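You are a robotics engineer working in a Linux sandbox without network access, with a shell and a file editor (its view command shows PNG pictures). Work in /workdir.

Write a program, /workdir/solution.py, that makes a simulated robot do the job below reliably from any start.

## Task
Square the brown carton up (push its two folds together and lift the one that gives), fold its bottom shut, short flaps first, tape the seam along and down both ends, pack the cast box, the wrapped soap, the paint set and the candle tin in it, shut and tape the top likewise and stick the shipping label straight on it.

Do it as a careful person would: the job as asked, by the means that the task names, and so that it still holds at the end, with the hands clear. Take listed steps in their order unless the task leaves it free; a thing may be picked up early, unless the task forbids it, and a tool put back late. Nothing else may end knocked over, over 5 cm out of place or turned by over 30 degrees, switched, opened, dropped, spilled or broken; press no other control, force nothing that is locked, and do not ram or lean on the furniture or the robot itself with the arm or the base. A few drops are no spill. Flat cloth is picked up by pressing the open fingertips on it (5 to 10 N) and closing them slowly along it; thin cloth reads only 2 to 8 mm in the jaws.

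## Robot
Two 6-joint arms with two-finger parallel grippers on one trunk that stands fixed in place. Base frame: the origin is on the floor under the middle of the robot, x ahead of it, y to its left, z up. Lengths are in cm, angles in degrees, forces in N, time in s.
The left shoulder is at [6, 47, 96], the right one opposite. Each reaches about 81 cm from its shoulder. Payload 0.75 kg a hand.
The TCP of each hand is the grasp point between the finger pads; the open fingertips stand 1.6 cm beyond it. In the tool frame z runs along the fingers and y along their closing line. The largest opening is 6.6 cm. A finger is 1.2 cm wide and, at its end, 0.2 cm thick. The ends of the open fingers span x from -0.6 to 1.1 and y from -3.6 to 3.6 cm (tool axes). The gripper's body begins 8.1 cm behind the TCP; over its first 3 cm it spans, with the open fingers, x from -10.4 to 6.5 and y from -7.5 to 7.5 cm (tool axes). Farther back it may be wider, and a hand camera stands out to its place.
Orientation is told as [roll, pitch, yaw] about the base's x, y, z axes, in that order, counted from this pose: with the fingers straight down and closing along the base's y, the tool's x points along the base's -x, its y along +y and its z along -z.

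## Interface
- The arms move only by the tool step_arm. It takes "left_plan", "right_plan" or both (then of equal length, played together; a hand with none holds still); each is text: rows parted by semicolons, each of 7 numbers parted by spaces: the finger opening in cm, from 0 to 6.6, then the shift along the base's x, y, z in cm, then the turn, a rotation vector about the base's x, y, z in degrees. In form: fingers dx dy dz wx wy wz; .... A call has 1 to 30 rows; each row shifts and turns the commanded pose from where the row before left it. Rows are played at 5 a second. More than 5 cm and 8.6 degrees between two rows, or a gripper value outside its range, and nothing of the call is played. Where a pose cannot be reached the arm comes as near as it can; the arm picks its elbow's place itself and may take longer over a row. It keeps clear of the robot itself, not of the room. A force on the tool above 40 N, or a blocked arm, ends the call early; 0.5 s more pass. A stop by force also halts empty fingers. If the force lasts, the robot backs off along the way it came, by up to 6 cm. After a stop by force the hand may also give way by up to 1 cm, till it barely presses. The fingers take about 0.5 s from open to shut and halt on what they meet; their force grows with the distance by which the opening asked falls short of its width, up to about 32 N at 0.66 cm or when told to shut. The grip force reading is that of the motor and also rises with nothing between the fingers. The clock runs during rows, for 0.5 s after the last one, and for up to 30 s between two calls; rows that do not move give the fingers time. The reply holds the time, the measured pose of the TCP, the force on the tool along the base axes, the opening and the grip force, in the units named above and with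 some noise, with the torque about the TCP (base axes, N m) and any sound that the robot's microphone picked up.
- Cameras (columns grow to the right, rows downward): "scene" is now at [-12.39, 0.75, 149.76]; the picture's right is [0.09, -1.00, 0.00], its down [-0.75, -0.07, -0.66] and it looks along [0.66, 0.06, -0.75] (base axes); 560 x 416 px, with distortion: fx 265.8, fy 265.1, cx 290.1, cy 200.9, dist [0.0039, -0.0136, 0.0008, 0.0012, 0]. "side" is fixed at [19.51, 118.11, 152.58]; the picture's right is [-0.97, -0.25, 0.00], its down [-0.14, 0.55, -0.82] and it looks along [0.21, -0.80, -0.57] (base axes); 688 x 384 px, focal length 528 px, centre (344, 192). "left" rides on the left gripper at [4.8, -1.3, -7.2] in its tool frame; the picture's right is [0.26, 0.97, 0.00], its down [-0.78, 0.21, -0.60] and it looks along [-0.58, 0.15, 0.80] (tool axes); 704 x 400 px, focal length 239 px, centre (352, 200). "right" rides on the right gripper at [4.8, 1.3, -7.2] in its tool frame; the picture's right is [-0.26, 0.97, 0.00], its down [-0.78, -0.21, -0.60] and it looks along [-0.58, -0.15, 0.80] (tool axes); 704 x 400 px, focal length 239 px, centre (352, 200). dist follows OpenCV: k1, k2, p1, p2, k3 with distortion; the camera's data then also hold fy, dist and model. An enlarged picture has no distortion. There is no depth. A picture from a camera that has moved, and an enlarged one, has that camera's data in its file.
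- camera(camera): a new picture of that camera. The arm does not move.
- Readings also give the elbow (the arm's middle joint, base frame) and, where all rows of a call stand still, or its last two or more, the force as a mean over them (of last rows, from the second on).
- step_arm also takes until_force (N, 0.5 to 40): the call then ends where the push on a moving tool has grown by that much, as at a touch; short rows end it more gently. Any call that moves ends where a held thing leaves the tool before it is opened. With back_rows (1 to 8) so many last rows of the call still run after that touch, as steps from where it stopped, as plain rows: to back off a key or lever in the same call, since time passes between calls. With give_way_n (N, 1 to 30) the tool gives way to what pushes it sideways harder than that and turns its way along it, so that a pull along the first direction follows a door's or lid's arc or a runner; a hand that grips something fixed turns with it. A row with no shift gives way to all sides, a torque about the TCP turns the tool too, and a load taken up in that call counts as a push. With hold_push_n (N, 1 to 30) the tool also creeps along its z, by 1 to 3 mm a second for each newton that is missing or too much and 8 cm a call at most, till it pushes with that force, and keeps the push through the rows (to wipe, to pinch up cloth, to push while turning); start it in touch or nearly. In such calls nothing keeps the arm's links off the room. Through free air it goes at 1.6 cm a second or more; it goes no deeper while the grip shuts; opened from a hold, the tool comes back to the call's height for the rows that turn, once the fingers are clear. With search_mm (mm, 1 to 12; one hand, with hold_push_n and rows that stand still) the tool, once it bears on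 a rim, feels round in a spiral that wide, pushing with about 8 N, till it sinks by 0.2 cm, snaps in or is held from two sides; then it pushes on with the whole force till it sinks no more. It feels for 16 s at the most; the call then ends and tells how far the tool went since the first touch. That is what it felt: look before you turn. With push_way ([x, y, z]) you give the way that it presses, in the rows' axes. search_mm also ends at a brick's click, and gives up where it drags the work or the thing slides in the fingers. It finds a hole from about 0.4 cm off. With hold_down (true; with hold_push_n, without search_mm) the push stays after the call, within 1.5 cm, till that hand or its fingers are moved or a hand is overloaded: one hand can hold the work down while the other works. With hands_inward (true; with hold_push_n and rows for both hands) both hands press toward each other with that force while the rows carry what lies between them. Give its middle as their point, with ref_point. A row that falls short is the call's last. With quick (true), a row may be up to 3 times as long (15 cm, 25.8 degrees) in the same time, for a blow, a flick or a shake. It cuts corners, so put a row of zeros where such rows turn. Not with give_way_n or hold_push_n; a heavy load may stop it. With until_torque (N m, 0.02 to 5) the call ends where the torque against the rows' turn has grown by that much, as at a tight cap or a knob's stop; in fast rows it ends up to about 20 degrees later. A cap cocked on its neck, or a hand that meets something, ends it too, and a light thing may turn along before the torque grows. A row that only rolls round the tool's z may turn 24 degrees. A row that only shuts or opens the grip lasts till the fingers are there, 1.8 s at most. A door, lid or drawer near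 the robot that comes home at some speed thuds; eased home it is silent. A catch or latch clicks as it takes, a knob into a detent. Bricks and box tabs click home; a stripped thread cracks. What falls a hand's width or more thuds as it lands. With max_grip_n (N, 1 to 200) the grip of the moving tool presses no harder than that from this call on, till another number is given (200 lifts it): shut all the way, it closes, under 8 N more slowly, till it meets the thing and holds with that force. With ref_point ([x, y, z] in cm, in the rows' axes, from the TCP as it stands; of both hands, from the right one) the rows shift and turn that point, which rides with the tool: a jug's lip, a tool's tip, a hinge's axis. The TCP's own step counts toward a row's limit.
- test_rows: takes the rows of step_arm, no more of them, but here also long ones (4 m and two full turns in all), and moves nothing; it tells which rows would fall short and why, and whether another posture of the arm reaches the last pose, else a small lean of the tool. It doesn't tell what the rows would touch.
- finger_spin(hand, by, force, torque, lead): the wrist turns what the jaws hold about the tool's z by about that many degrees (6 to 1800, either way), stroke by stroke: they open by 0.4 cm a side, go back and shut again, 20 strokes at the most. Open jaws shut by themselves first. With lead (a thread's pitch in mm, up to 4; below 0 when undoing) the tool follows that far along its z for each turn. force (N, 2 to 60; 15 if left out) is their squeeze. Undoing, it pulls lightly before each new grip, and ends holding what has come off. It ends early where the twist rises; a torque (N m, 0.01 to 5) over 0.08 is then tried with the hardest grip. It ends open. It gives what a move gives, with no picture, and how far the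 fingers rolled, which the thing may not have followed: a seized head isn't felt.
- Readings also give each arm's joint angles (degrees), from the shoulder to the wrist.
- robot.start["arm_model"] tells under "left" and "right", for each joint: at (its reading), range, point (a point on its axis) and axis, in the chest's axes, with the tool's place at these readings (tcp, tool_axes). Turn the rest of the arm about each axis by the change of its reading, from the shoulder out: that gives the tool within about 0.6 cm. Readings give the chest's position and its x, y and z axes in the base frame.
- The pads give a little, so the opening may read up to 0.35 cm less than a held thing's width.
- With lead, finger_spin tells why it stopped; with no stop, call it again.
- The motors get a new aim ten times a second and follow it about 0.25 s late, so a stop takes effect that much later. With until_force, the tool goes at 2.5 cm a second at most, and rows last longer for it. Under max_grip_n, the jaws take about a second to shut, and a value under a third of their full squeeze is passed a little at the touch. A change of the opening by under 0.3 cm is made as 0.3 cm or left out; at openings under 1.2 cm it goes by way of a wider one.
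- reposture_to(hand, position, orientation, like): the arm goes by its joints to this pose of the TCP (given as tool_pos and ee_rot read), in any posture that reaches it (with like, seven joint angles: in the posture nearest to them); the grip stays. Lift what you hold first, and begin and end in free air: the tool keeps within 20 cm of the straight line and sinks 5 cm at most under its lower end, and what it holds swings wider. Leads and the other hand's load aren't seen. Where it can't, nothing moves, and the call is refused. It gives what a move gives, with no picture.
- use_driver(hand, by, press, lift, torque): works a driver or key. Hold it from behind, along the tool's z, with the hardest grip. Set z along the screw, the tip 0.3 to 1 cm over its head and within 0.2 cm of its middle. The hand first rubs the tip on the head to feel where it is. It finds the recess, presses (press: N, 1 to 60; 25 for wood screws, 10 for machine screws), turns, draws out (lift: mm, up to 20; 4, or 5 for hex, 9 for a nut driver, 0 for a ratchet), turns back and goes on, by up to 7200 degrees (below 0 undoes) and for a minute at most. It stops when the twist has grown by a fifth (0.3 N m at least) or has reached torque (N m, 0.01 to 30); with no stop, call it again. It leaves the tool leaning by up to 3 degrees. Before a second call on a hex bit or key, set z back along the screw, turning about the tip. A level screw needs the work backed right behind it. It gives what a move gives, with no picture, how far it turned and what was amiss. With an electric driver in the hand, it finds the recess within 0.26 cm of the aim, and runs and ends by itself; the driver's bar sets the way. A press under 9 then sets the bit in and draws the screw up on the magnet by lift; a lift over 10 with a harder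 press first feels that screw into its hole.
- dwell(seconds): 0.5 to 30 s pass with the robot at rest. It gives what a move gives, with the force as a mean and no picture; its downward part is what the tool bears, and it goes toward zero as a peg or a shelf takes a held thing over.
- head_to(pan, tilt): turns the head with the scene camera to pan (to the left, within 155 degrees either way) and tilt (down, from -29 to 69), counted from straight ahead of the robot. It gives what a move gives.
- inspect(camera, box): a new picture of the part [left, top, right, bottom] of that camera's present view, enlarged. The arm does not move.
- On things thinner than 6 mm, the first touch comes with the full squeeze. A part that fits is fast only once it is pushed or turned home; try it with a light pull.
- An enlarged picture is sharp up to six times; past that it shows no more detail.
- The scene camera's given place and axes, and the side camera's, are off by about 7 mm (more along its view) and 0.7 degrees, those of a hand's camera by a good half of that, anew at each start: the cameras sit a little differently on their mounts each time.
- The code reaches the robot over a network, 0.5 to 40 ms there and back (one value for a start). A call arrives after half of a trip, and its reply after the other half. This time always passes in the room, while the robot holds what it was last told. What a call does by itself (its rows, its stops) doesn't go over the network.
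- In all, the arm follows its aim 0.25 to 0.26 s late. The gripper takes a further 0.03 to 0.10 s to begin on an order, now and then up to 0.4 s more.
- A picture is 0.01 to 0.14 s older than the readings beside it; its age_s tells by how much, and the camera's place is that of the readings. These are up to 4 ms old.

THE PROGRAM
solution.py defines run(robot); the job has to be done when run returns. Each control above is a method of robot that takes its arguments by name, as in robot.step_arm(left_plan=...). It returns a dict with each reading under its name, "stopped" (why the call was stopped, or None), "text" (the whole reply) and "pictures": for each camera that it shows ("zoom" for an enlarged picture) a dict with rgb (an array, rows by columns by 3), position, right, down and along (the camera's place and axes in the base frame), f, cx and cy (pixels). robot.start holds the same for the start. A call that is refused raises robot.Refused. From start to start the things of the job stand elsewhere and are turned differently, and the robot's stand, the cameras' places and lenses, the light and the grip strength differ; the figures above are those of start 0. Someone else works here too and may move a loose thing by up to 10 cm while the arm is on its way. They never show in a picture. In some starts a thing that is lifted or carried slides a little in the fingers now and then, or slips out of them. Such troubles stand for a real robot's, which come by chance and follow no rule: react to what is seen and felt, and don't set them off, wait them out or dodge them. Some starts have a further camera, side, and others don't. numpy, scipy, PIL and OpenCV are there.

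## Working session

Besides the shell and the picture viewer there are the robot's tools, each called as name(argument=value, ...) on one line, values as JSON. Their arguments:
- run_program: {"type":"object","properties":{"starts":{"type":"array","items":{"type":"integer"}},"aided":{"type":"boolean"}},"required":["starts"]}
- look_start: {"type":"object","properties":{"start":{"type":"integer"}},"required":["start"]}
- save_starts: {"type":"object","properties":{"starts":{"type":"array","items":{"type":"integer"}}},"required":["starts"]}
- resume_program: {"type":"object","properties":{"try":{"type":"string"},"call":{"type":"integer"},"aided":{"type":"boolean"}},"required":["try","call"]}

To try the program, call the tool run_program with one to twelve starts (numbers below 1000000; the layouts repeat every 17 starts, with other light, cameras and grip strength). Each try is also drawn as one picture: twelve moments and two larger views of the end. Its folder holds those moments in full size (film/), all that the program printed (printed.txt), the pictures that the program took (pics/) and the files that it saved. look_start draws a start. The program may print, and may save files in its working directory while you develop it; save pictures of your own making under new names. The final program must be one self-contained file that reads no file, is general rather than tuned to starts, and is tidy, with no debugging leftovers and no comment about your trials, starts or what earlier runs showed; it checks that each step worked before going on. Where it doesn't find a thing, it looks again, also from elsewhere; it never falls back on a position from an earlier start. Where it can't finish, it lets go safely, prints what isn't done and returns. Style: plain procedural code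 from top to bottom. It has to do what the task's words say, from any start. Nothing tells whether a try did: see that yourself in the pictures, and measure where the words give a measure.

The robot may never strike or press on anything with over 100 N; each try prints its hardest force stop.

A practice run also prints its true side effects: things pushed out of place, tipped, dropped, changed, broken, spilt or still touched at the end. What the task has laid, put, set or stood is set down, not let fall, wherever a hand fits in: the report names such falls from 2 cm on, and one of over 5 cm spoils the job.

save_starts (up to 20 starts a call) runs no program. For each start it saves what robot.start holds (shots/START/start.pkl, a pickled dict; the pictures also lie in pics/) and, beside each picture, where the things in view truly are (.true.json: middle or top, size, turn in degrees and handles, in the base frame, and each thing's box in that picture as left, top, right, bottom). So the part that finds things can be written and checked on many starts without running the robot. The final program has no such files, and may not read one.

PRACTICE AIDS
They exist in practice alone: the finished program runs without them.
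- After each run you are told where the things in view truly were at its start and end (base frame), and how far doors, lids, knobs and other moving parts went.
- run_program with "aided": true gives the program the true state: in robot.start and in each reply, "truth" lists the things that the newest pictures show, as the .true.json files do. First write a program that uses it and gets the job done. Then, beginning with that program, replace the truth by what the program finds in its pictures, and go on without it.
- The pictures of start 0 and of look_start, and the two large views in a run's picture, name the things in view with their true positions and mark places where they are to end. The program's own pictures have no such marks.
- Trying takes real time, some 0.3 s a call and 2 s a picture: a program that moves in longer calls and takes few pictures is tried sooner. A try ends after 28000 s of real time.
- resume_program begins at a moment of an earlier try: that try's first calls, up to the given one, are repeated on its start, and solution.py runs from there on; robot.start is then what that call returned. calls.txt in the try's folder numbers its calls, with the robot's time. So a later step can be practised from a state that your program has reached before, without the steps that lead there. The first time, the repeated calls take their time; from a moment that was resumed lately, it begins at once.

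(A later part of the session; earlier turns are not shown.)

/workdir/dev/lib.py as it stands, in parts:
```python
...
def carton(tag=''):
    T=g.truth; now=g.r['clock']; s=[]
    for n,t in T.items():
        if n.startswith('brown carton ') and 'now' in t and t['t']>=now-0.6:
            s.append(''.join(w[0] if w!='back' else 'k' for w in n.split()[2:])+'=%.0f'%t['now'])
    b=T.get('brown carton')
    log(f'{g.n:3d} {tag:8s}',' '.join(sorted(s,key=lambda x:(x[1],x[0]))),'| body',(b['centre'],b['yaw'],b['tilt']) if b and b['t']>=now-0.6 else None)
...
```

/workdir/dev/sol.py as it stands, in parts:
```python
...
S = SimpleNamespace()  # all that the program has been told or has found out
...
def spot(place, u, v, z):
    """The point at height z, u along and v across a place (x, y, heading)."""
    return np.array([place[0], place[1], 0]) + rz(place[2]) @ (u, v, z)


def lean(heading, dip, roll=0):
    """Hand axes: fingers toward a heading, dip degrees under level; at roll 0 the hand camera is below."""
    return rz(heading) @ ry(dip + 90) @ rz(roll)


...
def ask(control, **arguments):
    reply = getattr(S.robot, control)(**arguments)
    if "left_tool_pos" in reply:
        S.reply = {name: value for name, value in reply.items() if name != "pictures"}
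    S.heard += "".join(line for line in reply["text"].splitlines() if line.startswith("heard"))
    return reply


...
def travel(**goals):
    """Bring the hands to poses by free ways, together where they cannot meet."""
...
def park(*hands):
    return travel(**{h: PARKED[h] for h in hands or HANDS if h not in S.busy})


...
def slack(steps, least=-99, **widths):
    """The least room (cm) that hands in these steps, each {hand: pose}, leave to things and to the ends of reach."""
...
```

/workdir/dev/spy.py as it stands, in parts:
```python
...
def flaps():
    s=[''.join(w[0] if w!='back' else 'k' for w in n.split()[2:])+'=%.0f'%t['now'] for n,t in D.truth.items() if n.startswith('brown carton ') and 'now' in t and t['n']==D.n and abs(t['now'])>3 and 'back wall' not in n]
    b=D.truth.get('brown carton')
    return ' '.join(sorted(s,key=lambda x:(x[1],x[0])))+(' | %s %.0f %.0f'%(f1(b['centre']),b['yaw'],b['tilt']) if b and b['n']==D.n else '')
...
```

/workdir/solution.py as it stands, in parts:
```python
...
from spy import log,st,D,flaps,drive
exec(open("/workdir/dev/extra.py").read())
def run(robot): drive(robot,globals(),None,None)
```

```bash
cd /workdir && cat dev/src/70_flaps.py dev/src/80_tape.py
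```

```text
# ---------------------------------------------------------------- the standing carton
# Its place has u toward the robot and v to the right. Flap angles count inward from upright.
BOTTOM_UP, UPRIGHT = 90.85, 83.4  # heights of the short flaps' hinges
STANDING = sheet(22.6, 15.6, (TABLE + 0.5, TABLE + 9.5))


def carton_shape():
    shape = [("brown", cuboid(22.4, 15.5, TABLE, S.flaps["hinge"] + 0.45))]
    for name, axis, side in (("short", 0, 1), ("short", 0, -1), ("left", 1, -1), ("right", 1, 1)):
        c, s = cos_sin(S.flaps[name])
        if c > 0.3:
            corners = np.array([(side * ((11.15, 7.7)[axis] - r * s), w * (7.4, 11.0)[axis], S.flaps["hinge"] + 0.35 * axis + r * c)
                                for r in (-2, FLAP) for w in (-1, 1)])
            shape.append(("brown", corners[:, (axis, 1 - axis, 2)]))
    return shape


def carton_block(place):
    corners = np.vstack([corners for _, corners in carton_shape()])
    low, high = corners.min(axis=0), corners.max(axis=0)
    return across(place, (low[1] + high[1]) / 2), 11.3, (high[1] - low[1]) / 2, high[2]


def note_carton(place=None, **flaps):
    S.flaps.update(flaps)
    S.carton = S.carton if place is None else np.array(place, float)
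    S.blocks["carton"] = carton_block(S.carton)


def find_carton(cm, degrees):
    place, fit = locate(view(spot(S.carton, 0, 0, TABLE + 9), 17 + cm), carton_shape(), S.carton, cm, degrees)
    log('  carton', place, true_carton(place), '%.2f' % fit, flaps())  #dev
    return place, fit


def see_carton():
    """Look for the carton with the hands out of the way, first where it should be."""
    park()
    for cm, degrees, enough in ((3, 8, 0.9), (14, 45, 0.9), (20, 90, 0.78)):
        place, fit = find_carton(cm, degrees)
        if fit > enough:
            return note_carton(place)
    raise Trouble("the carton does not stand as it should")


def moved(a, b):
    return np.hypot(*(a - b)[:2]) > 1.3 or abs(wrap(a[2] - b[2], 180)) > 5


def come_to_carton(poses_at):
    """Bring the hands to poses at the carton and look again from there, as it may have been moved meanwhile."""
    before = S.carton
    travel(**poses_at(before))
    if moved(find_carton(11, 15)[0], before):
        see_carton()
        travel(**poses_at(S.carton))


def pinching(place):
    return {"right": (spot(place, 0, HALF_WIDTH, S.flaps["hinge"] + 4.2), lean(place[2] + 180, 90))}


def way_room(place, least):
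    """The room for sliding the carton to a place by its right flap."""
    way = np.linspace(S.carton, place, 6)
    return least_of(least, lambda: place[0] - S.table_x[0] - 7, lambda: floor_room(STANDING, way[2:]) + 0.5,
                    lambda: slack([pinching(p) for p in way[2::3]], least))


def slide_carton(place, meanwhile=None):
    """Slide the carton to a place by its right flap."""
    S.width["right"] = OPEN
    come_to_carton(lambda p: raised(pinching(p), 7))
    move(**pinching(S.carton), cm=1.5)
    jaws(right=0)
    st('pinched', 'right')  #dev
    press(**per_hand([pinching(p) for p in np.linspace(S.carton, place, 9)[1:]]), cm=1.2, degrees=4)
    note_carton(place)
    if meanwhile:
        meanwhile()
    jaws(right=4)
    lift(6, "right")
    see_carton()


def place_for(room_of, headings):
    """A place where some work has room and to which the carton can be slid."""
    options = [(0, S.carton)] + [(0.7 + 0.3 * cost, place) for cost, place in places_near(S.carton, headings)]
    return choose(options, lambda place, least: least_of(least, lambda: room_of(place, least), lambda: way_room(place, least)))[0]


def bring_carton(room_of, headings):
    for _ in range(3):
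        place = place_for(room_of, headings)
        if not moved(place, S.carton):
            return
        slide_carton(place)


# ---------------------------------------------------------------- folding the flaps
def at_short_flaps(place, angle, reach_out=3.4):
    """Open hands astride the end walls, the inner fingers on the short flaps."""
    c, s = cos_sin(angle)
    radius = np.interp(angle, (60, 130), (5.5, 4.5))
    return {h: (spot(place, side * (HALF_LENGTH - radius * s + reach_out), 1.5 * side, S.flaps["hinge"] + radius * c),
                lean(place[2] + 90 * side, 76)) for h, side in SIDE.items()}


def over_long_flap(angle):
    """Distance from the seam and height of a fingertip on a long flap."""
    c, s = cos_sin(angle)
    gap = 0.2 + 0.85 * abs(cos_sin(angle - 45)[1])
    return HALF_WIDTH - 6 * s + gap * c, S.flaps["hinge"] + 0.35 + 6 * c + gap * s


def at_long_flap(place, h, angle):
    v, z = over_long_flap(angle)
    return spot(place, 0, -SIDE[h] * v, z), lean(place[2] + 90 * SIDE[h], 45)


def bracing(place):
    return spot(place, 0, -8.4, UPRIGHT - 1), lean(place[2] + 90, 45)


def holding_seam(place, angle):
    """The left hand at the near end, one finger on the left flap; when that is shut the other is on the right one."""
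    v, z = over_long_flap(angle)
    return spot(place, 7.5, 1.6 - v, z), lean(place[2] + 180, 55)


def folding_room(place, least):
    steps = [{h: at_long_flap(place, h, angle) for h in HANDS} for angle in (105, 40, -25)]
    steps += [at_short_flaps(place, angle) for angle in (-20, 130)] + [{"left": holding_seam(place, a)} for a in (20, 105)]
    return slack(steps, least - 0.5) + 0.5


def crease_short_flaps():
    """Fold both short flaps in and pinch them against the end walls, so that they stay down."""
    S.width.update(left=OPEN, right=OPEN)
    come_to_carton(lambda place: raised(at_short_flaps(place, -20), 6))
    move(**at_short_flaps(S.carton, -20), cm=1.5)
    press(**per_hand([at_short_flaps(S.carton, angle) for angle in range(-10, 131, 10)]), cm=1.1)
    st('130')  #dev
    for width, reach_out in ((4.5, 2.6), (2.6, 2.8), (1, 3.0)):
        S.width.update(left=width, right=width)
        press(**raised(at_short_flaps(S.carton, 130, reach_out), -0.5), cm=0.2, max_grip_n=20)
    ask("dwell", seconds=3)
    st('creased')  #dev
    S.width.update(left=OPEN, right=OPEN)
    press(**raised(at_short_flaps(S.carton, 130, 1.8), -0.3), cm=0.3, max_grip_n=200)
    move(**raised(at_short_flaps(S.carton, 130, 1.8), 14), cm=1.8)
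    note_carton(short=95)


def fold_long_flaps():
    """Fold both long flaps and leave the left hand on the seam; tells whether they have come down."""
    def arc(h, first=-25):
        return [at_long_flap(S.carton, h, angle) for angle in (*range(first, 106, 10), 108)]

    def outside(place):
        return {h: shifted(at_long_flap(place, h, min(-25, S.flaps[h] - 20)), rz(place[2]) @ (0, -2.5 * SIDE[h], 1)) for h in HANDS}

    S.width.update(left=OPEN, right=OPEN)
    come_to_carton(outside)
    if S.flaps["hinge"] == UPRIGHT:  # the spread flap is too soft to stand against the other one
        move(left=bracing(S.carton), right=arc("right")[0], cm=1.2)
        press(right=arc("right"), cm=1.1)
        st('right', pos=True)  #dev
        press(left=arc("left", -45), cm=1.1)
    else:
        move(**{h: arc(h)[0] for h in HANDS}, cm=1.2)
        press(**{h: arc(h) for h in HANDS}, cm=1.1)
    st('long', pos=True)  #dev
    if max(abs(where(h)[0][2] - S.flaps["hinge"] - 0.9) for h in HANDS) > 0.9:
        press(*[[at_long_flap(S.carton, h, angle) for angle in range(90, -1, -15)] for h in HANDS], cm=1.5)
        lift(6, *HANDS)
        note_carton(left=30, right=30)
        return False
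    press(left=[at_long_flap(S.carton, "left", angle) for angle in range(90, -1, -10)], cm=1.3)
    S.width["left"] = 3.2
    move(left=[shifted(S.goal["left"], rz(S.carton[2]) @ (2, -3, 5)), shifted(holding_seam(S.carton, 10), 5 * UP),
               holding_seam(S.carton, 10)])
    press(left=[holding_seam(S.carton, angle) for angle in range(20, 111, 10)], cm=1)
    move(right=shifted(where("right"), rz(S.carton[2]) @ (0, 5, 7)), cm=1.5)
    note_carton(left=90, right=90)
    S.busy = {"left"}
    st('held', 'left', pos=True)  #dev
    place, fit = find_carton(2, 6)
    if fit > 0.6:
        note_carton(place)
    return True


def fold_shut():
    for _ in range(2):
        crease_short_flaps()
        if fold_long_flaps():
            return
        see_carton()
    raise Trouble("the flaps do not fold shut")


# ---------------------------------------------------------------- taping
# In the gun's own frame x runs from the handle to the roller and z along the roller. Lifted by its
# handle, the gun swings between the fingers till the handle's end rests on the hand.
ROLLER, GRIP = np.array([14.15, -5.05, 0.1]), np.array([-5.3, -1.72, -1.4])
GUN_IN_HAND = rx(180) @ ry(48)
GUN_UPRIGHT = np.array([[0, -1, 0], [0, 0, 1], [-1, 0, 0]])
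GUN = np.vstack([drum(5.45, -2.6, 2.6, 3.8, 0.75)[::3], cuboid(3, 5.5, -2.8, 2.8, 14, -3.6), cuboid(2, 2.2, -1.7, 1.7, -14.4, -1.72)])
HELD_GUN = (GUN - GRIP) @ GUN_IN_HAND.T - TCP_TO_TIP
# The stroke: the roller's u, v and height over the seam, then the gun's forward lean, sideways tilt and swing.
BEFORE_FAR_END = [(-15.5, -0.9, 3, 14, -6, 0), (-14.5, -0.9, -4.9, -6, -6, 0)]
UP_FAR_END = [(-8.5, -0.9, -4.9, -8, -6, 0), (-8.5, -0.9, 1, -8, -6, 0)]
ONTO_SEAM = [(-10.3, -0.7, 2.3, -4, -10, 0), (-9.5, -0.5, 2.2, 2, -12, 0), (-9.3, -0.5, 0.1, 6, -12, 0), (-4, -0.6, 0.1, 8, -12, 0)]
ALONG_SEAM = [(3, -0.9, 0.1, 10, -12, 0), (10.5, -0.9, 0.1, 10, -12, 0)]
ROUND_NEAR_EDGE = [(11.5, -0.9, 0.1, 12, -12, 0), (12.8, -1.1, 1.2, 40, -8, 1), (13.9, -1.3, 1, 75, 0, 3), (13.9, -1.5, -1.2, 75, 0, 3)]
DOWN_NEAR_END = [(10, -1.5, -1.2, 75, 0, 3), (10, -1.5, -3.8, 71, 0, 3)]
TEAR_OFF = [(14, -1.5, -3, 70, 0, 3), (15, -1, 0.6, 50, 0, 3), (16, -1, 8, 35, 0, 0)]


def with_gun(place, stops, aside=0):
    poses = []
    for u, v, height, forward_lean, tilt, swing in stops:
        axes = rz(place[2] + swing) @ rx(tilt) @ ry(forward_lean) @ GUN_UPRIGHT
        R = axes @ GUN_IN_HAND.T
        poses.append((spot(place, u, v + aside, S.flaps["hinge"] + 0.55 + height) + axes @ (GRIP - ROLLER) + R @ TCP_TO_TIP, R))
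    return poses


def pinning(place):
    return spot(place, -3, -5.3, S.flaps["hinge"] + 1.2), lean(place[2] + 90, 45)


def taping_room(place, least):
    far = with_gun(place, BEFORE_FAR_END)
    return least_of(least, lambda: slack([{"left": pinning(place)}] + [{"right": pose} for pose in far], least),
                    lambda: slack([{"right": pose} for pose in with_gun(place, ALONG_SEAM + DOWN_NEAR_END)], least - 1) + 1,
                    lambda: floor_room(hand_points(far[1], 2, [HELD_GUN]), [(0, 0, 0)]))


def on_gun_handle(place):
    poses = [(spot(place, GRIP[0] + 0.3, GRIP[1], TABLE + 0.45), lean(place[2] + 180 + twist, 90)) for twist in (0, 3, 6, 9)]
    return next((pose for pose in poses if reach("right", pose) > 5), poses[-1])


def take_gun():
    for _ in range(3):
        S.width["right"] = OPEN
        come_to("tape gun", lambda place: {"right": shifted(on_gun_handle(place), 9 * UP)})
        S.gun_rest = S.places["tape gun"]
        if move(right=shifted(on_gun_handle(S.gun_rest), 5 * UP)) and move(right=on_gun_handle(S.gun_rest), cm=1):
            jaws(right=0)
            st('gun', 'right')  #dev
            if 1.6 < opening("right") < 2.8 and lift(22, "right") and opening("right") > 1.6:
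                S.load["right"] = [HELD_GUN]
                forget("tape gun")
                gun_report('lifted')  #dev
                return
        jaws(right=OPEN)
        back_off({"right": 8 * UP})
        park("right")
    raise Trouble("I cannot take the tape gun")


def put_gun_back():
    rest = on_gun_handle(S.gun_rest)
    travel(right=shifted(rest, 22 * UP))
    press(right=shifted(rest, 0.5 * UP), cm=1.6)
    jaws(right=OPEN)
    S.load["right"] = []
    move(right=shifted(rest, 9 * UP))
    note("tape gun", S.gun_rest)


def stroke(stops, aside=0, cm=0.6):
    """Draw the gun through some stops; tells whether tape was heard coming off the roll."""
    S.heard = ""
    for stop in stops[:-1] * D.fine:  #dev
        press(right=with_gun(S.carton, [stop], aside), cm=cm, degrees=3)  #dev
        gun_report(str(stop))  #dev
    stops = stops[-1:] if D.fine else stops  #dev
    press(right=with_gun(S.carton, stops, aside), cm=cm, degrees=3)
    gun_report(str(stops[-1]))  #dev
    return "rip" in S.heard


def stick_to_far_end(first):
    """Roll up the far end wall till the tape takes; tells how far aside of the usual line it did."""
    travel(right=with_gun(S.carton, BEFORE_FAR_END)[0])
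    for aside in first + np.array([0, -1, 1, -2, 2]):
        arrive(right=with_gun(S.carton, BEFORE_FAR_END, aside)[1])
        gun_report('pre')  #dev
        if stroke(UP_FAR_END, aside, cm=0.45):
            return aside
        press(right=with_gun(S.carton, BEFORE_FAR_END, aside)[0])
    return first


def pin_carton():
    S.width["left"] = OPEN
    move(left=[shifted(pinning(S.carton), 4 * UP), shifted(pinning(S.carton), 0.8 * UP)], cm=1.8)
    press(left=shifted(pinning(S.carton), -1.8 * UP), cm=0.7)
    st('pinned', 'left')  #dev


def tape_seam(aside):
    """With the left hand on the shut flaps, tape up the far end, along the seam and down the near end."""
    take_gun()
    aside = stick_to_far_end(aside)
    stroke(ONTO_SEAM, aside)
    if S.busy == {"left"} and opening("left") < 5:  # the left hand is still astride the seam
        lift(4, "left")
        S.width["left"] = OPEN
        move(left=(spot(S.carton, 4, -14, S.flaps["hinge"] + 7), lean(S.carton[2] + 110, 42)))
        stroke(ALONG_SEAM, aside, cm=0.9)
        pin_carton()
    else:
        stroke(ALONG_SEAM, aside, cm=0.9)
    stroke(ROUND_NEAR_EDGE, aside)
    stroke(DOWN_NEAR_END, aside, cm=0.4)
    stroke(TEAR_OFF, aside, cm=0.9)
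    lift(6, "left")
    S.busy = set()
    park("left")
    put_gun_back()


def tape_seen():
    """Which spots along the seam and down the near end differ in colour from the card beside them."""
    top = S.flaps["hinge"] + 0.55
    picture = zoom(spot(S.carton, 2, 0, top - 2), 14)
    image = np.log(cv2.GaussianBlur(picture["rgb"].astype(np.float32), (0, 0), 1.5) + 4)

    def contrast(u, z):
        middle, beside = (cv2.remap(image, *pixels_at(picture, grid((u,), vs, (z,)), S.carton[None]), cv2.INTER_LINEAR)[0]
                          for vs in (np.linspace(-1.7, 1.7, 20), np.r_[-4.8:-3.2:10j, 3.2:4.8:10j]))
        return np.linalg.norm(np.median(middle, axis=0) - np.median(beside, axis=0))

    log('  tape', np.array([contrast(u, top) for u in np.linspace(-10, 10, 11)]), np.array([contrast(11.3, top - d) for d in (1.5, 2.5, 3.5, 4.5, 5.5)]))  #dev
    return ([contrast(u, top) > 0.25 for u in np.linspace(-10, 10, 15)], [contrast(11.3, top - down) > 0.09 for down in (1.5, 2.5, 3.5)])


def shut_and_tape():
    """Fold the upper flaps shut and tape them, again where the tape has gaps."""
    along = []
    for aside in (0, -0.6, 0.6):
        if any(along):
            come_to_carton(lambda place: {"left": shifted(pinning(place), 7 * UP)})
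            pin_carton()
            S.busy = {"left"}
        else:
            fold_shut()
        tape_seam(aside)
        see_carton()
        along, down = tape_seen()
        travel(right=(spot(S.carton, -14, 5, S.flaps['hinge'] + 3), lean(S.carton[2] + 180, 80, 180))); ask('camera', camera='right'); park()  #dev
        if all(along + down):
            return
    raise Trouble("the tape has gaps")
```

```bash
cd /workdir && cat dev/src/85_pack.py dev/src/90_label.py; cat lg; cat dev/hs.py; ./build; ls runs | tail -5; df -h /workdir | tail -1
```

```text
# ---------------------------------------------------------------- turning the carton over
DIAGONAL = 34.6  # degrees between the carton's length and the line through two opposite corners
GRIP_BEFORE, GRIP_AFTER, ALOFT = 84.3, 81.1, 96.0  # heights of that line
SHELL = sheet(22.6, 15.7, (TABLE - GRIP_BEFORE, 0, GRIP_AFTER - TABLE))


def rolled_axes(place, rolled):
    return rz(place[2]) @ turn(rolled * rz(-DIAGONAL)[:, 0])


def at_corners(place, z, dip, rolled=0, squeeze=1.2):
    """Open hands astride two opposite upright edges, the carton rolled about the line between them."""
    axes, inset = rolled_axes(place, rolled), 0.707 * (OPEN / 2 + squeeze)
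    return {h: (spot(place, 0, 0, z) + axes @ (s * (11.3 - inset), -s * (7.85 - inset), 0),
                axes @ lean(45 + 90 * s, min(dip, 52.5 + 7.5 * s))) for h, s in SIDE.items()}


def lifting(middle, count):
    return [at_corners(S.carton + (middle - S.carton) * t, 87.5 + (ALOFT - 87.5) * t**0.6, 60 - 45 * t**3)
            for t in np.linspace(0, 1, count + 1)]


def rolling(middle, count):
    return [at_corners(middle, ALOFT, 15 * cos_sin(rolled)[0], rolled) for rolled in np.linspace(0, 180, count + 1)[1:]]


def lowering(middle, end, dip, count):
    return [at_corners(middle + (end - middle) * min(1, 2 * t), ALOFT + (GRIP_AFTER + 1.6 - ALOFT) * t,
                       -15 - (dip - 15) * min(1, 2 * t), 180) for t in np.linspace(0, 1, count + 1)[1:]]


def upright_place(end):
    return end + (0, 0, 180 - 2 * DIAGONAL)


def plan_turning():
    def room_aloft(middle, least):
        swept = np.vstack([SHELL @ rolled_axes((0, 0, 0), rolled).T for rolled in range(0, 181, 30)]) + ALOFT * UP
        return least_of(least, lambda: slack(rolling(middle, 9)[::-1] + lifting(middle, 4)[1:], least),
                        lambda: floor_room(swept, [middle]))

    def room_below(option, least):
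        end, dip = option
        leaving = at_corners(end, GRIP_AFTER + 8, -dip, 180, -3)
        return least_of(least, lambda: end[0] - S.table_x[0] - 10, lambda: floor_room(STANDING, [upright_place(end)]),
                        lambda: slack(lowering(middle, end, dip, 4)[::-1] + [leaving], least),
                        lambda: slack([pinching(upright_place(end))]))

    middle = choose(places_near(np.array([38, -6, 120]), range(100, 141, 10)), room_aloft)[0]
    return middle, *choose([(cost + 0.01 * abs(dip - 48), (end, dip)) for cost, end in places_near(middle, range(90, 141, 10))
                            for dip in (36, 48, 60)], room_below)[0]


def turn_over():
    """Squeeze the carton between two corners and roll it over in the air."""
    S.width.update(left=OPEN, right=OPEN)
    come_to_carton(lambda place: at_corners(place, GRIP_BEFORE + 9, 60, squeeze=-3.5))
    middle, end, dip = plan_turning()
    move(**at_corners(S.carton, GRIP_BEFORE, 60, squeeze=-2), cm=1.6)
    press(**at_corners(S.carton, GRIP_BEFORE, 60), cm=0.5)
    st('in')  #dev
    press(**per_hand(lifting(middle, 10)), cm=1.5)
    st('up')  #dev
    press(**per_hand(rolling(middle, 24)), cm=1.5, degrees=6)
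    st('180')  #dev
    press(**per_hand(lowering(middle, end, dip, 10)), cm=1.2, degrees=4)
    press(**at_corners(end, GRIP_AFTER + 0.5, -dip, 180, 0.9), cm=0.3)
    st('down')  #dev
    press(**at_corners(end, GRIP_AFTER - 0.2, -dip, 180, -2), cm=0.5)
    move(**at_corners(end, GRIP_AFTER + 12, -dip, 180, -5))
    note_carton(upright_place(end), hinge=UPRIGHT, short=0, left=0, right=0)
    see_carton()


# ---------------------------------------------------------------- packing
# The hand, where a thing goes (u, v, height of its underside) and the hand's dip. All stay clear of the short flaps' swing.
BERTHS = {"lower": ("left", 2.5, 2.5, 74.6, 76), "upper": ("left", 1.1, 2.5, 77.4, 76),
          "candle tin": ("left", 2.0, -4.3, 74.6, 90), "paint set": ("right", -3.7, 0.6, 74.6, 88)}
GRIP_DEPTH = 1.6
SPREAD_FLAP = grid(np.linspace(-11, 11, 9), (-14,), (UPRIGHT - 3.5,))


def spreading(place, angle):
    c, s = cos_sin(angle)
    return spot(place, 0, 5.5 * s - HALF_WIDTH, UPRIGHT + 0.35 + 5.5 * c), lean(place[2] + 90, 60)


def into_carton(place, name):
    """The way of a hand over a long flap, down the middle of the carton and aside to a thing's place."""
    h, u, v, base, dip = S.berths[name]
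    z = base + GOODS[name][2] - GRIP_DEPTH
    way = [(0, -20, 91.5), (0, -5, 90.5), (0, -0.5, 87)] if h == "left" else [(0, 14, 95), (0, 0.8, 94.5), (0, 0.5, 88)]
    way += [(u / 2, -2 if name == "candle tin" else 0, 84), (u, v, max(z, 76.5) + 3.3)]
    return [(spot(place, *point), lean(place[2] + 90, dip, 180)) for point in way + [(u, v, z)]]


def holds_on(name, place):
    """The holds on a thing on the table, each with its hand's points and its room; the roomiest come first."""
    h, *_, dip = S.berths[name]
    point, holds = spot(place, 0, 0, TABLE + GOODS[name][2] - GRIP_DEPTH), []
    others = [block for key, block in S.blocks.items() if key not in ("table", "carton") and key[0] != name]
    for heading, slant, tilt in grid(range(0, 360, 30) if name == "candle tin" else (place[2], place[2] + 180),
                                     (0, -12, 14), (0, -8, 8)):
        pose = point, rz(heading) @ rx(tilt) @ lean(0, dip + slant, 180)
        points = hand_points(pose, GOODS[name][1] + 1.5)
        room = min(reach(h, pose) / 4, reach(h, shifted(pose, 9 * UP)) / 4, clearance(points, others) + 0.5, 2)
        holds.append((pose, points, room - 0.02 * abs(slant) - 0.05 * abs(tilt)))
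    return sorted(holds, key=lambda hold: -hold[2])


def best_hold(holds, place):
    """The best of some holds with the carton at a place, and its room."""
    block = carton_block(place)
    return max(((pose, min(room, clearance(points, [block]))) for pose, points, room in holds), key=lambda pair: pair[1])


def picking_room(name):
    holds = holds_on(name, S.places[name])
    holds = [(pose, points, room + 2 - holds[0][2]) for pose, points, room in holds[:6]]
    return lambda place, least: best_hold(holds, place)[1]


def stowing_room(name):
    return lambda place, least: slack([{S.berths[name][0]: pose} for pose in into_carton(place, name)], least, left=5.5)


def spreading_room(place, least):
    return least_of(least, lambda: slack([{"left": spreading(place, angle)} for angle in (40, -120)], least, left=0),
                    lambda: floor_room(SPREAD_FLAP, [place]) + 1)


def first_and_later(first, *later):
    """The room for the next piece of work; it counts for more where the carton can stay for the later ones."""
    def room_of(place, least):
        room = first(place, least)
        if min(room, 2) > max(least, 1.3):
            room = min(room, max(1.3, least_of(1.3, *[lambda f=f: f(place, 1.3) for f in later])))
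        return room

    return room_of


def spread_left_flap():
    """Bend the left flap outward, while the right hand holds the carton, to make room for the hands."""
    S.width["left"] = 0
    travel(left=shifted(spreading(S.carton, 40), 8 * UP))
    move(left=spreading(S.carton, 40))
    press(left=[spreading(S.carton, angle) for angle in range(30, -121, -10)], cm=0.9)
    st('spread', 'left')  #dev
    press(left=[shifted(S.goal["left"], rz(S.carton[2]) @ way) for way in ((0, -4, 1.5), (0, -7, 9))], cm=1.2)
    note_carton(left=-61)


def pick_up(name):
    h, (length, width, height) = S.berths[name][0], GOODS[name]
    for _ in range(4):
        S.width[h] = min(OPEN, width + 1.5)
        come_to(name, lambda place: {h: shifted(best_hold(holds_on(name, place), S.carton)[0], 9 * UP)})
        hold = best_hold(holds_on(name, S.places[name]), S.carton)[0]
        arrive(**{h: backed(hold, GRIP_DEPTH + 1.5)})
        if press(**{h: hold}, cm=0.5) and behind(h)[2] < 0.7:
            jaws(force=15, **{h: 0})
            st('holds', h)  #dev
            if abs(opening(h) - width) < 0.7 and lift(9, h) and opening(h) > width - 0.7:
                S.load[h] = [(placed(cuboid(length, width, TABLE, TABLE + height), S.places[name]) - hold[0]) @ hold[1]]
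                forget(name)
                return
        st('missed', h)  #dev
        jaws(**{h: min(OPEN, width + 1.5)})
        lift(6, h)
        park(h)
    raise Trouble("I cannot take hold of the " + name)


def stow(name):
    """Set the held thing down in the carton; tells whether it was still in the hand."""
    h, width = S.berths[name][0], GOODS[name][1]
    come_to_carton(lambda place: {h: into_carton(place, name)[0]})
    held = opening(h) > width - 0.7
    if held:
        way = into_carton(S.carton, name)
        if move(**{h: way[1:-1]}, cm=1.8):
            press(**{h: shifted(way[-1], -0.2 * UP)}, cm=0.5)
        st('set', h)  #dev
        jaws(**{h: width + 0.9})
        press(**{h: [shifted(S.goal[h], 2 * UP)] + way[-2::-1]}, cm=1.8)
    S.load[h] = []
    return held


def pack():
    """Pack the things, those near the carton first; it is slid aside where it is in a hand's way."""
    names = sorted(GOODS, key=lambda name: (name == "paint set", S.places[name][1]))
    S.berths = BERTHS | dict(zip([name for name in names if name not in BERTHS], (BERTHS["lower"], BERTHS["upper"])))
    headings = range(150, 201, 10)
    note_carton(left=-61)
    rooms = [room(name) for name in names for room in (picking_room, stowing_room)]
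    place = place_for(first_and_later(lambda p, least: min(spreading_room(p, least), max(rooms[0](p, least), 1)), *rooms), headings)
    note_carton(left=0)
    slide_carton(place, spread_left_flap)
    for i, name in enumerate(names):
        for _ in range(3):
            bring_carton(first_and_later(picking_room(name), *rooms[2 * i + 1:]), headings)
            pick_up(name)
            bring_carton(first_and_later(*rooms[2 * i + 1:]), headings)
            if stow(name):
                break
            survey_again(LYING[name][0])
        else:
            raise Trouble("the %s slips out of the fingers" % name)
        S.taken.add(name)
    park(); zoom(spot(S.carton, 0, 0, 82), 13); log(*['%s %s %.0f' % (n[:4], (np.array(D.truth[n]['centre']) - spot(true_carton(), 0, 0, 0)) @ rz(true_carton()[2]), D.truth[n]['tilt']) for n in S.taken if D.truth.get(n, {}).get('n') == D.n and true_carton() is not None])  #dev


# ---------------------------------------------------------------- the label
LID = UPRIGHT + 0.6
LABEL_ASIDE = -3.2
LABEL_EDGES = (LABEL_ASIDE - 3.8, LABEL_ASIDE + 3.8)
HELD_LABEL = [("white", np.vstack([grid((u,), LABEL_EDGES, (z,)) for u, z in ((5.5, 95.3), (0, 94), (-4.9, 91.1))]))]
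STUCK_LABEL = [("white", grid((-5.7, 5.7), LABEL_EDGES, (LID,)))]


def at_label(place, depth, up=0):
    """The left fingers above and below the label's near edge, so deep along it."""
    return spot(place, depth - 8.3, 0, 81.6 + up), lean(place[2], 22, 90)


def laying_label(place, slope):
    """The left hand with the label's far end on the carton."""
    c, s = cos_sin(slope)
    return spot(place, 9.9 * c - 5.7, LABEL_ASIDE, LID + 0.1 + 9.9 * s), lean(place[2] + 180, 35, 90)


def on_label(place, u, height):
    return spot(place, u, LABEL_ASIDE, LID + height), lean(place[2] - 90, 65)


def labelling_room(place, least):
    taking = np.vstack([hand_points(at_label(S.places["feeder"], *way), 3.5) for way in ((1.5, 0), (-3, 0), (-8.5, 4))])
    return least_of(least, lambda: clearance(taking, [(place, 11.3, 7.9, LID)]) + 0.5,
                    lambda: slack([{"left": laying_label(place, slope), "right": on_label(place, -4, 0)} for slope in (12, 60)], least))


def take_label():
    S.width["left"] = 3.5
    come_to("feeder", lambda place: {"left": at_label(place, -6, 7)})
    come_to("feeder", lambda place: {"left": at_label(place, -4, 1)})
    feeder = S.places["feeder"]
    arrive(left=at_label(feeder, -2.5, 0.2))
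    press(left=at_label(feeder, 1.5), cm=0.7)
    jaws(left=0)
    st('label', 'left')  #dev
    press(left=[at_label(feeder, -0.5, 1), at_label(feeder, -8.5, 4)], cm=0.6)
    press(left=at_label(feeder, -10, 18), cm=1.5)
    S.load["left"] = [grid((-3.8, 3.8), (-2, 2), (5, 9.9))]


def see_label(shape, z):
    place, fit = locate(view(spot(S.carton, 0, LABEL_ASIDE, z), 11), shape, S.carton, 3, 24)
    log('  label', place - S.carton, '%.2f' % fit, D.truth.get('shipping label', {}).get('centre'), D.truth.get('shipping label', {}).get('yaw'), true_carton())  #dev
    return place - S.carton if fit > 0.5 else None


def stick_label():
    for _ in range(3):
        take_label()
        travel(left=(spot(S.carton, 4, LABEL_ASIDE, 95), lean(S.carton[2] + 180, 8, 90)))
        askew = see_label(HELD_LABEL, 93)
        if askew is not None:
            break
        jaws(left=3.5)
        S.load["left"] = []
    else:
        raise Trouble("I cannot take the label")
    S.width["right"] = 2
    come_to_carton(lambda place: {"left": shifted(laying_label(place - askew, 48), 4 * UP),
                                  "right": shifted(on_label(place, -5, 7), rz(place[2]) @ (-3, 8, 0))})
    arrive(left=shifted(laying_label(S.carton - askew, 48), 1.5 * UP))
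    press(left=[laying_label(S.carton - askew, slope) for slope in (48, 40, 30, 20, 12)], cm=0.7)
    move(right=[on_label(S.carton, -3.8, 5), on_label(S.carton, -3.8, 1.3)])
    press(right=on_label(S.carton, -3.8, 0), cm=0.4)
    st('pressed', 'right')  #dev
    jaws(left=1.5)
    S.load["left"] = []
    press(left=[shifted(S.goal["left"], rz(S.carton[2]) @ way) for way in ((4, 0, 0.5), (7, -3, 8))], cm=0.7)
    park("left")
    lift(1.5, "right")
    S.width["right"] = 3
    press(right=[on_label(across(S.carton, v), u, height) for u in (-2.8, 2.8) for v in (0, -2.5, 2.5)
                 for height in (1.6, 0, 0, 1.6)], cm=0.9)
    lift(6, "right")
    see_carton()
    askew = see_label(STUCK_LABEL, LID)
    if askew is None or abs(askew[2]) > 8:
        raise Trouble("the label does not lie straight on the carton")


#!/bin/bash
# lg [grep -v pattern]: logs of the newest run number
n=$(ls runs | tail -1 | cut -c1-3); for d in runs/${n}_*; do echo "#### $d"; grep -v "${1:-zzzz}" $d/log.txt | cut -c1-${2:-170}; done
"""hs RUN FROM TO [hands]: tracking of each call"""
import sys,glob,pickle; sys.path.insert(0,'/workdir/dev')
from sol import *; from spy import f1
d=glob.glob('/workdir/runs/'+sys.argv[1]+'*')[0]; H=pickle.load(open(d+'/hist.pkl','rb')); ck=pickle.load(open(sorted(glob.glob(d+'/ck/*'))[-1],'rb')); vars(S).update(ck['S'])
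for e in H:
    if int(sys.argv[2])<=e['n']<=int(sys.argv[3]) and e['name'] in('step_arm','dwell'):
        S.reply=e['r']; hs=[h for h in HANDS if h+'_plan' in e['kw'] and h[0] in (sys.argv[4:] or ['lr'])[0]]
        print(e['n'],e['who'][:14],*['%s%s e%s r%s F%s q%s'%(h[0],f1(where(h)[0]),f1(where(h)[0]-e['goal'][h][0]),f1(turn_of(where(h)[1]@e['goal'][h][1].T),0),f1(S.reply[h+'_force'],0),f1(S.reply[h+'_joint angles'],0)) for h in hs],e.get('fl',''))
076_start147
077_start147
078_start147
079_start147
080_start147
/dev/vda        252G  3.5G   78G   5% /
```

```bash
cd /workdir && python3 - <<'E'
import re
p='dev/src/80_tape.py'; s=open(p).read()
old=[l for l in s.splitlines(True) if "ask('camera', camera='right')" in l][0]
s=s.replace(old,"        far_wall_shot()  #dev\n"); open(p,'w').write(s)
open('dev/extra.py','a').write('''
def far_wall_shot():
    pose=(spot(S.carton,-15,3,S.flaps['hinge']+3),lean(S.carton[2]+180,80,180))
    try:
        if slack([{'right':pose}])>1.5: travel(right=pose); ask('camera',camera='right'); park()
        else: log('no far shot')
    except Trouble as e: log('no far shot',e)
''')
E
./build
```

```text
(no output)
```

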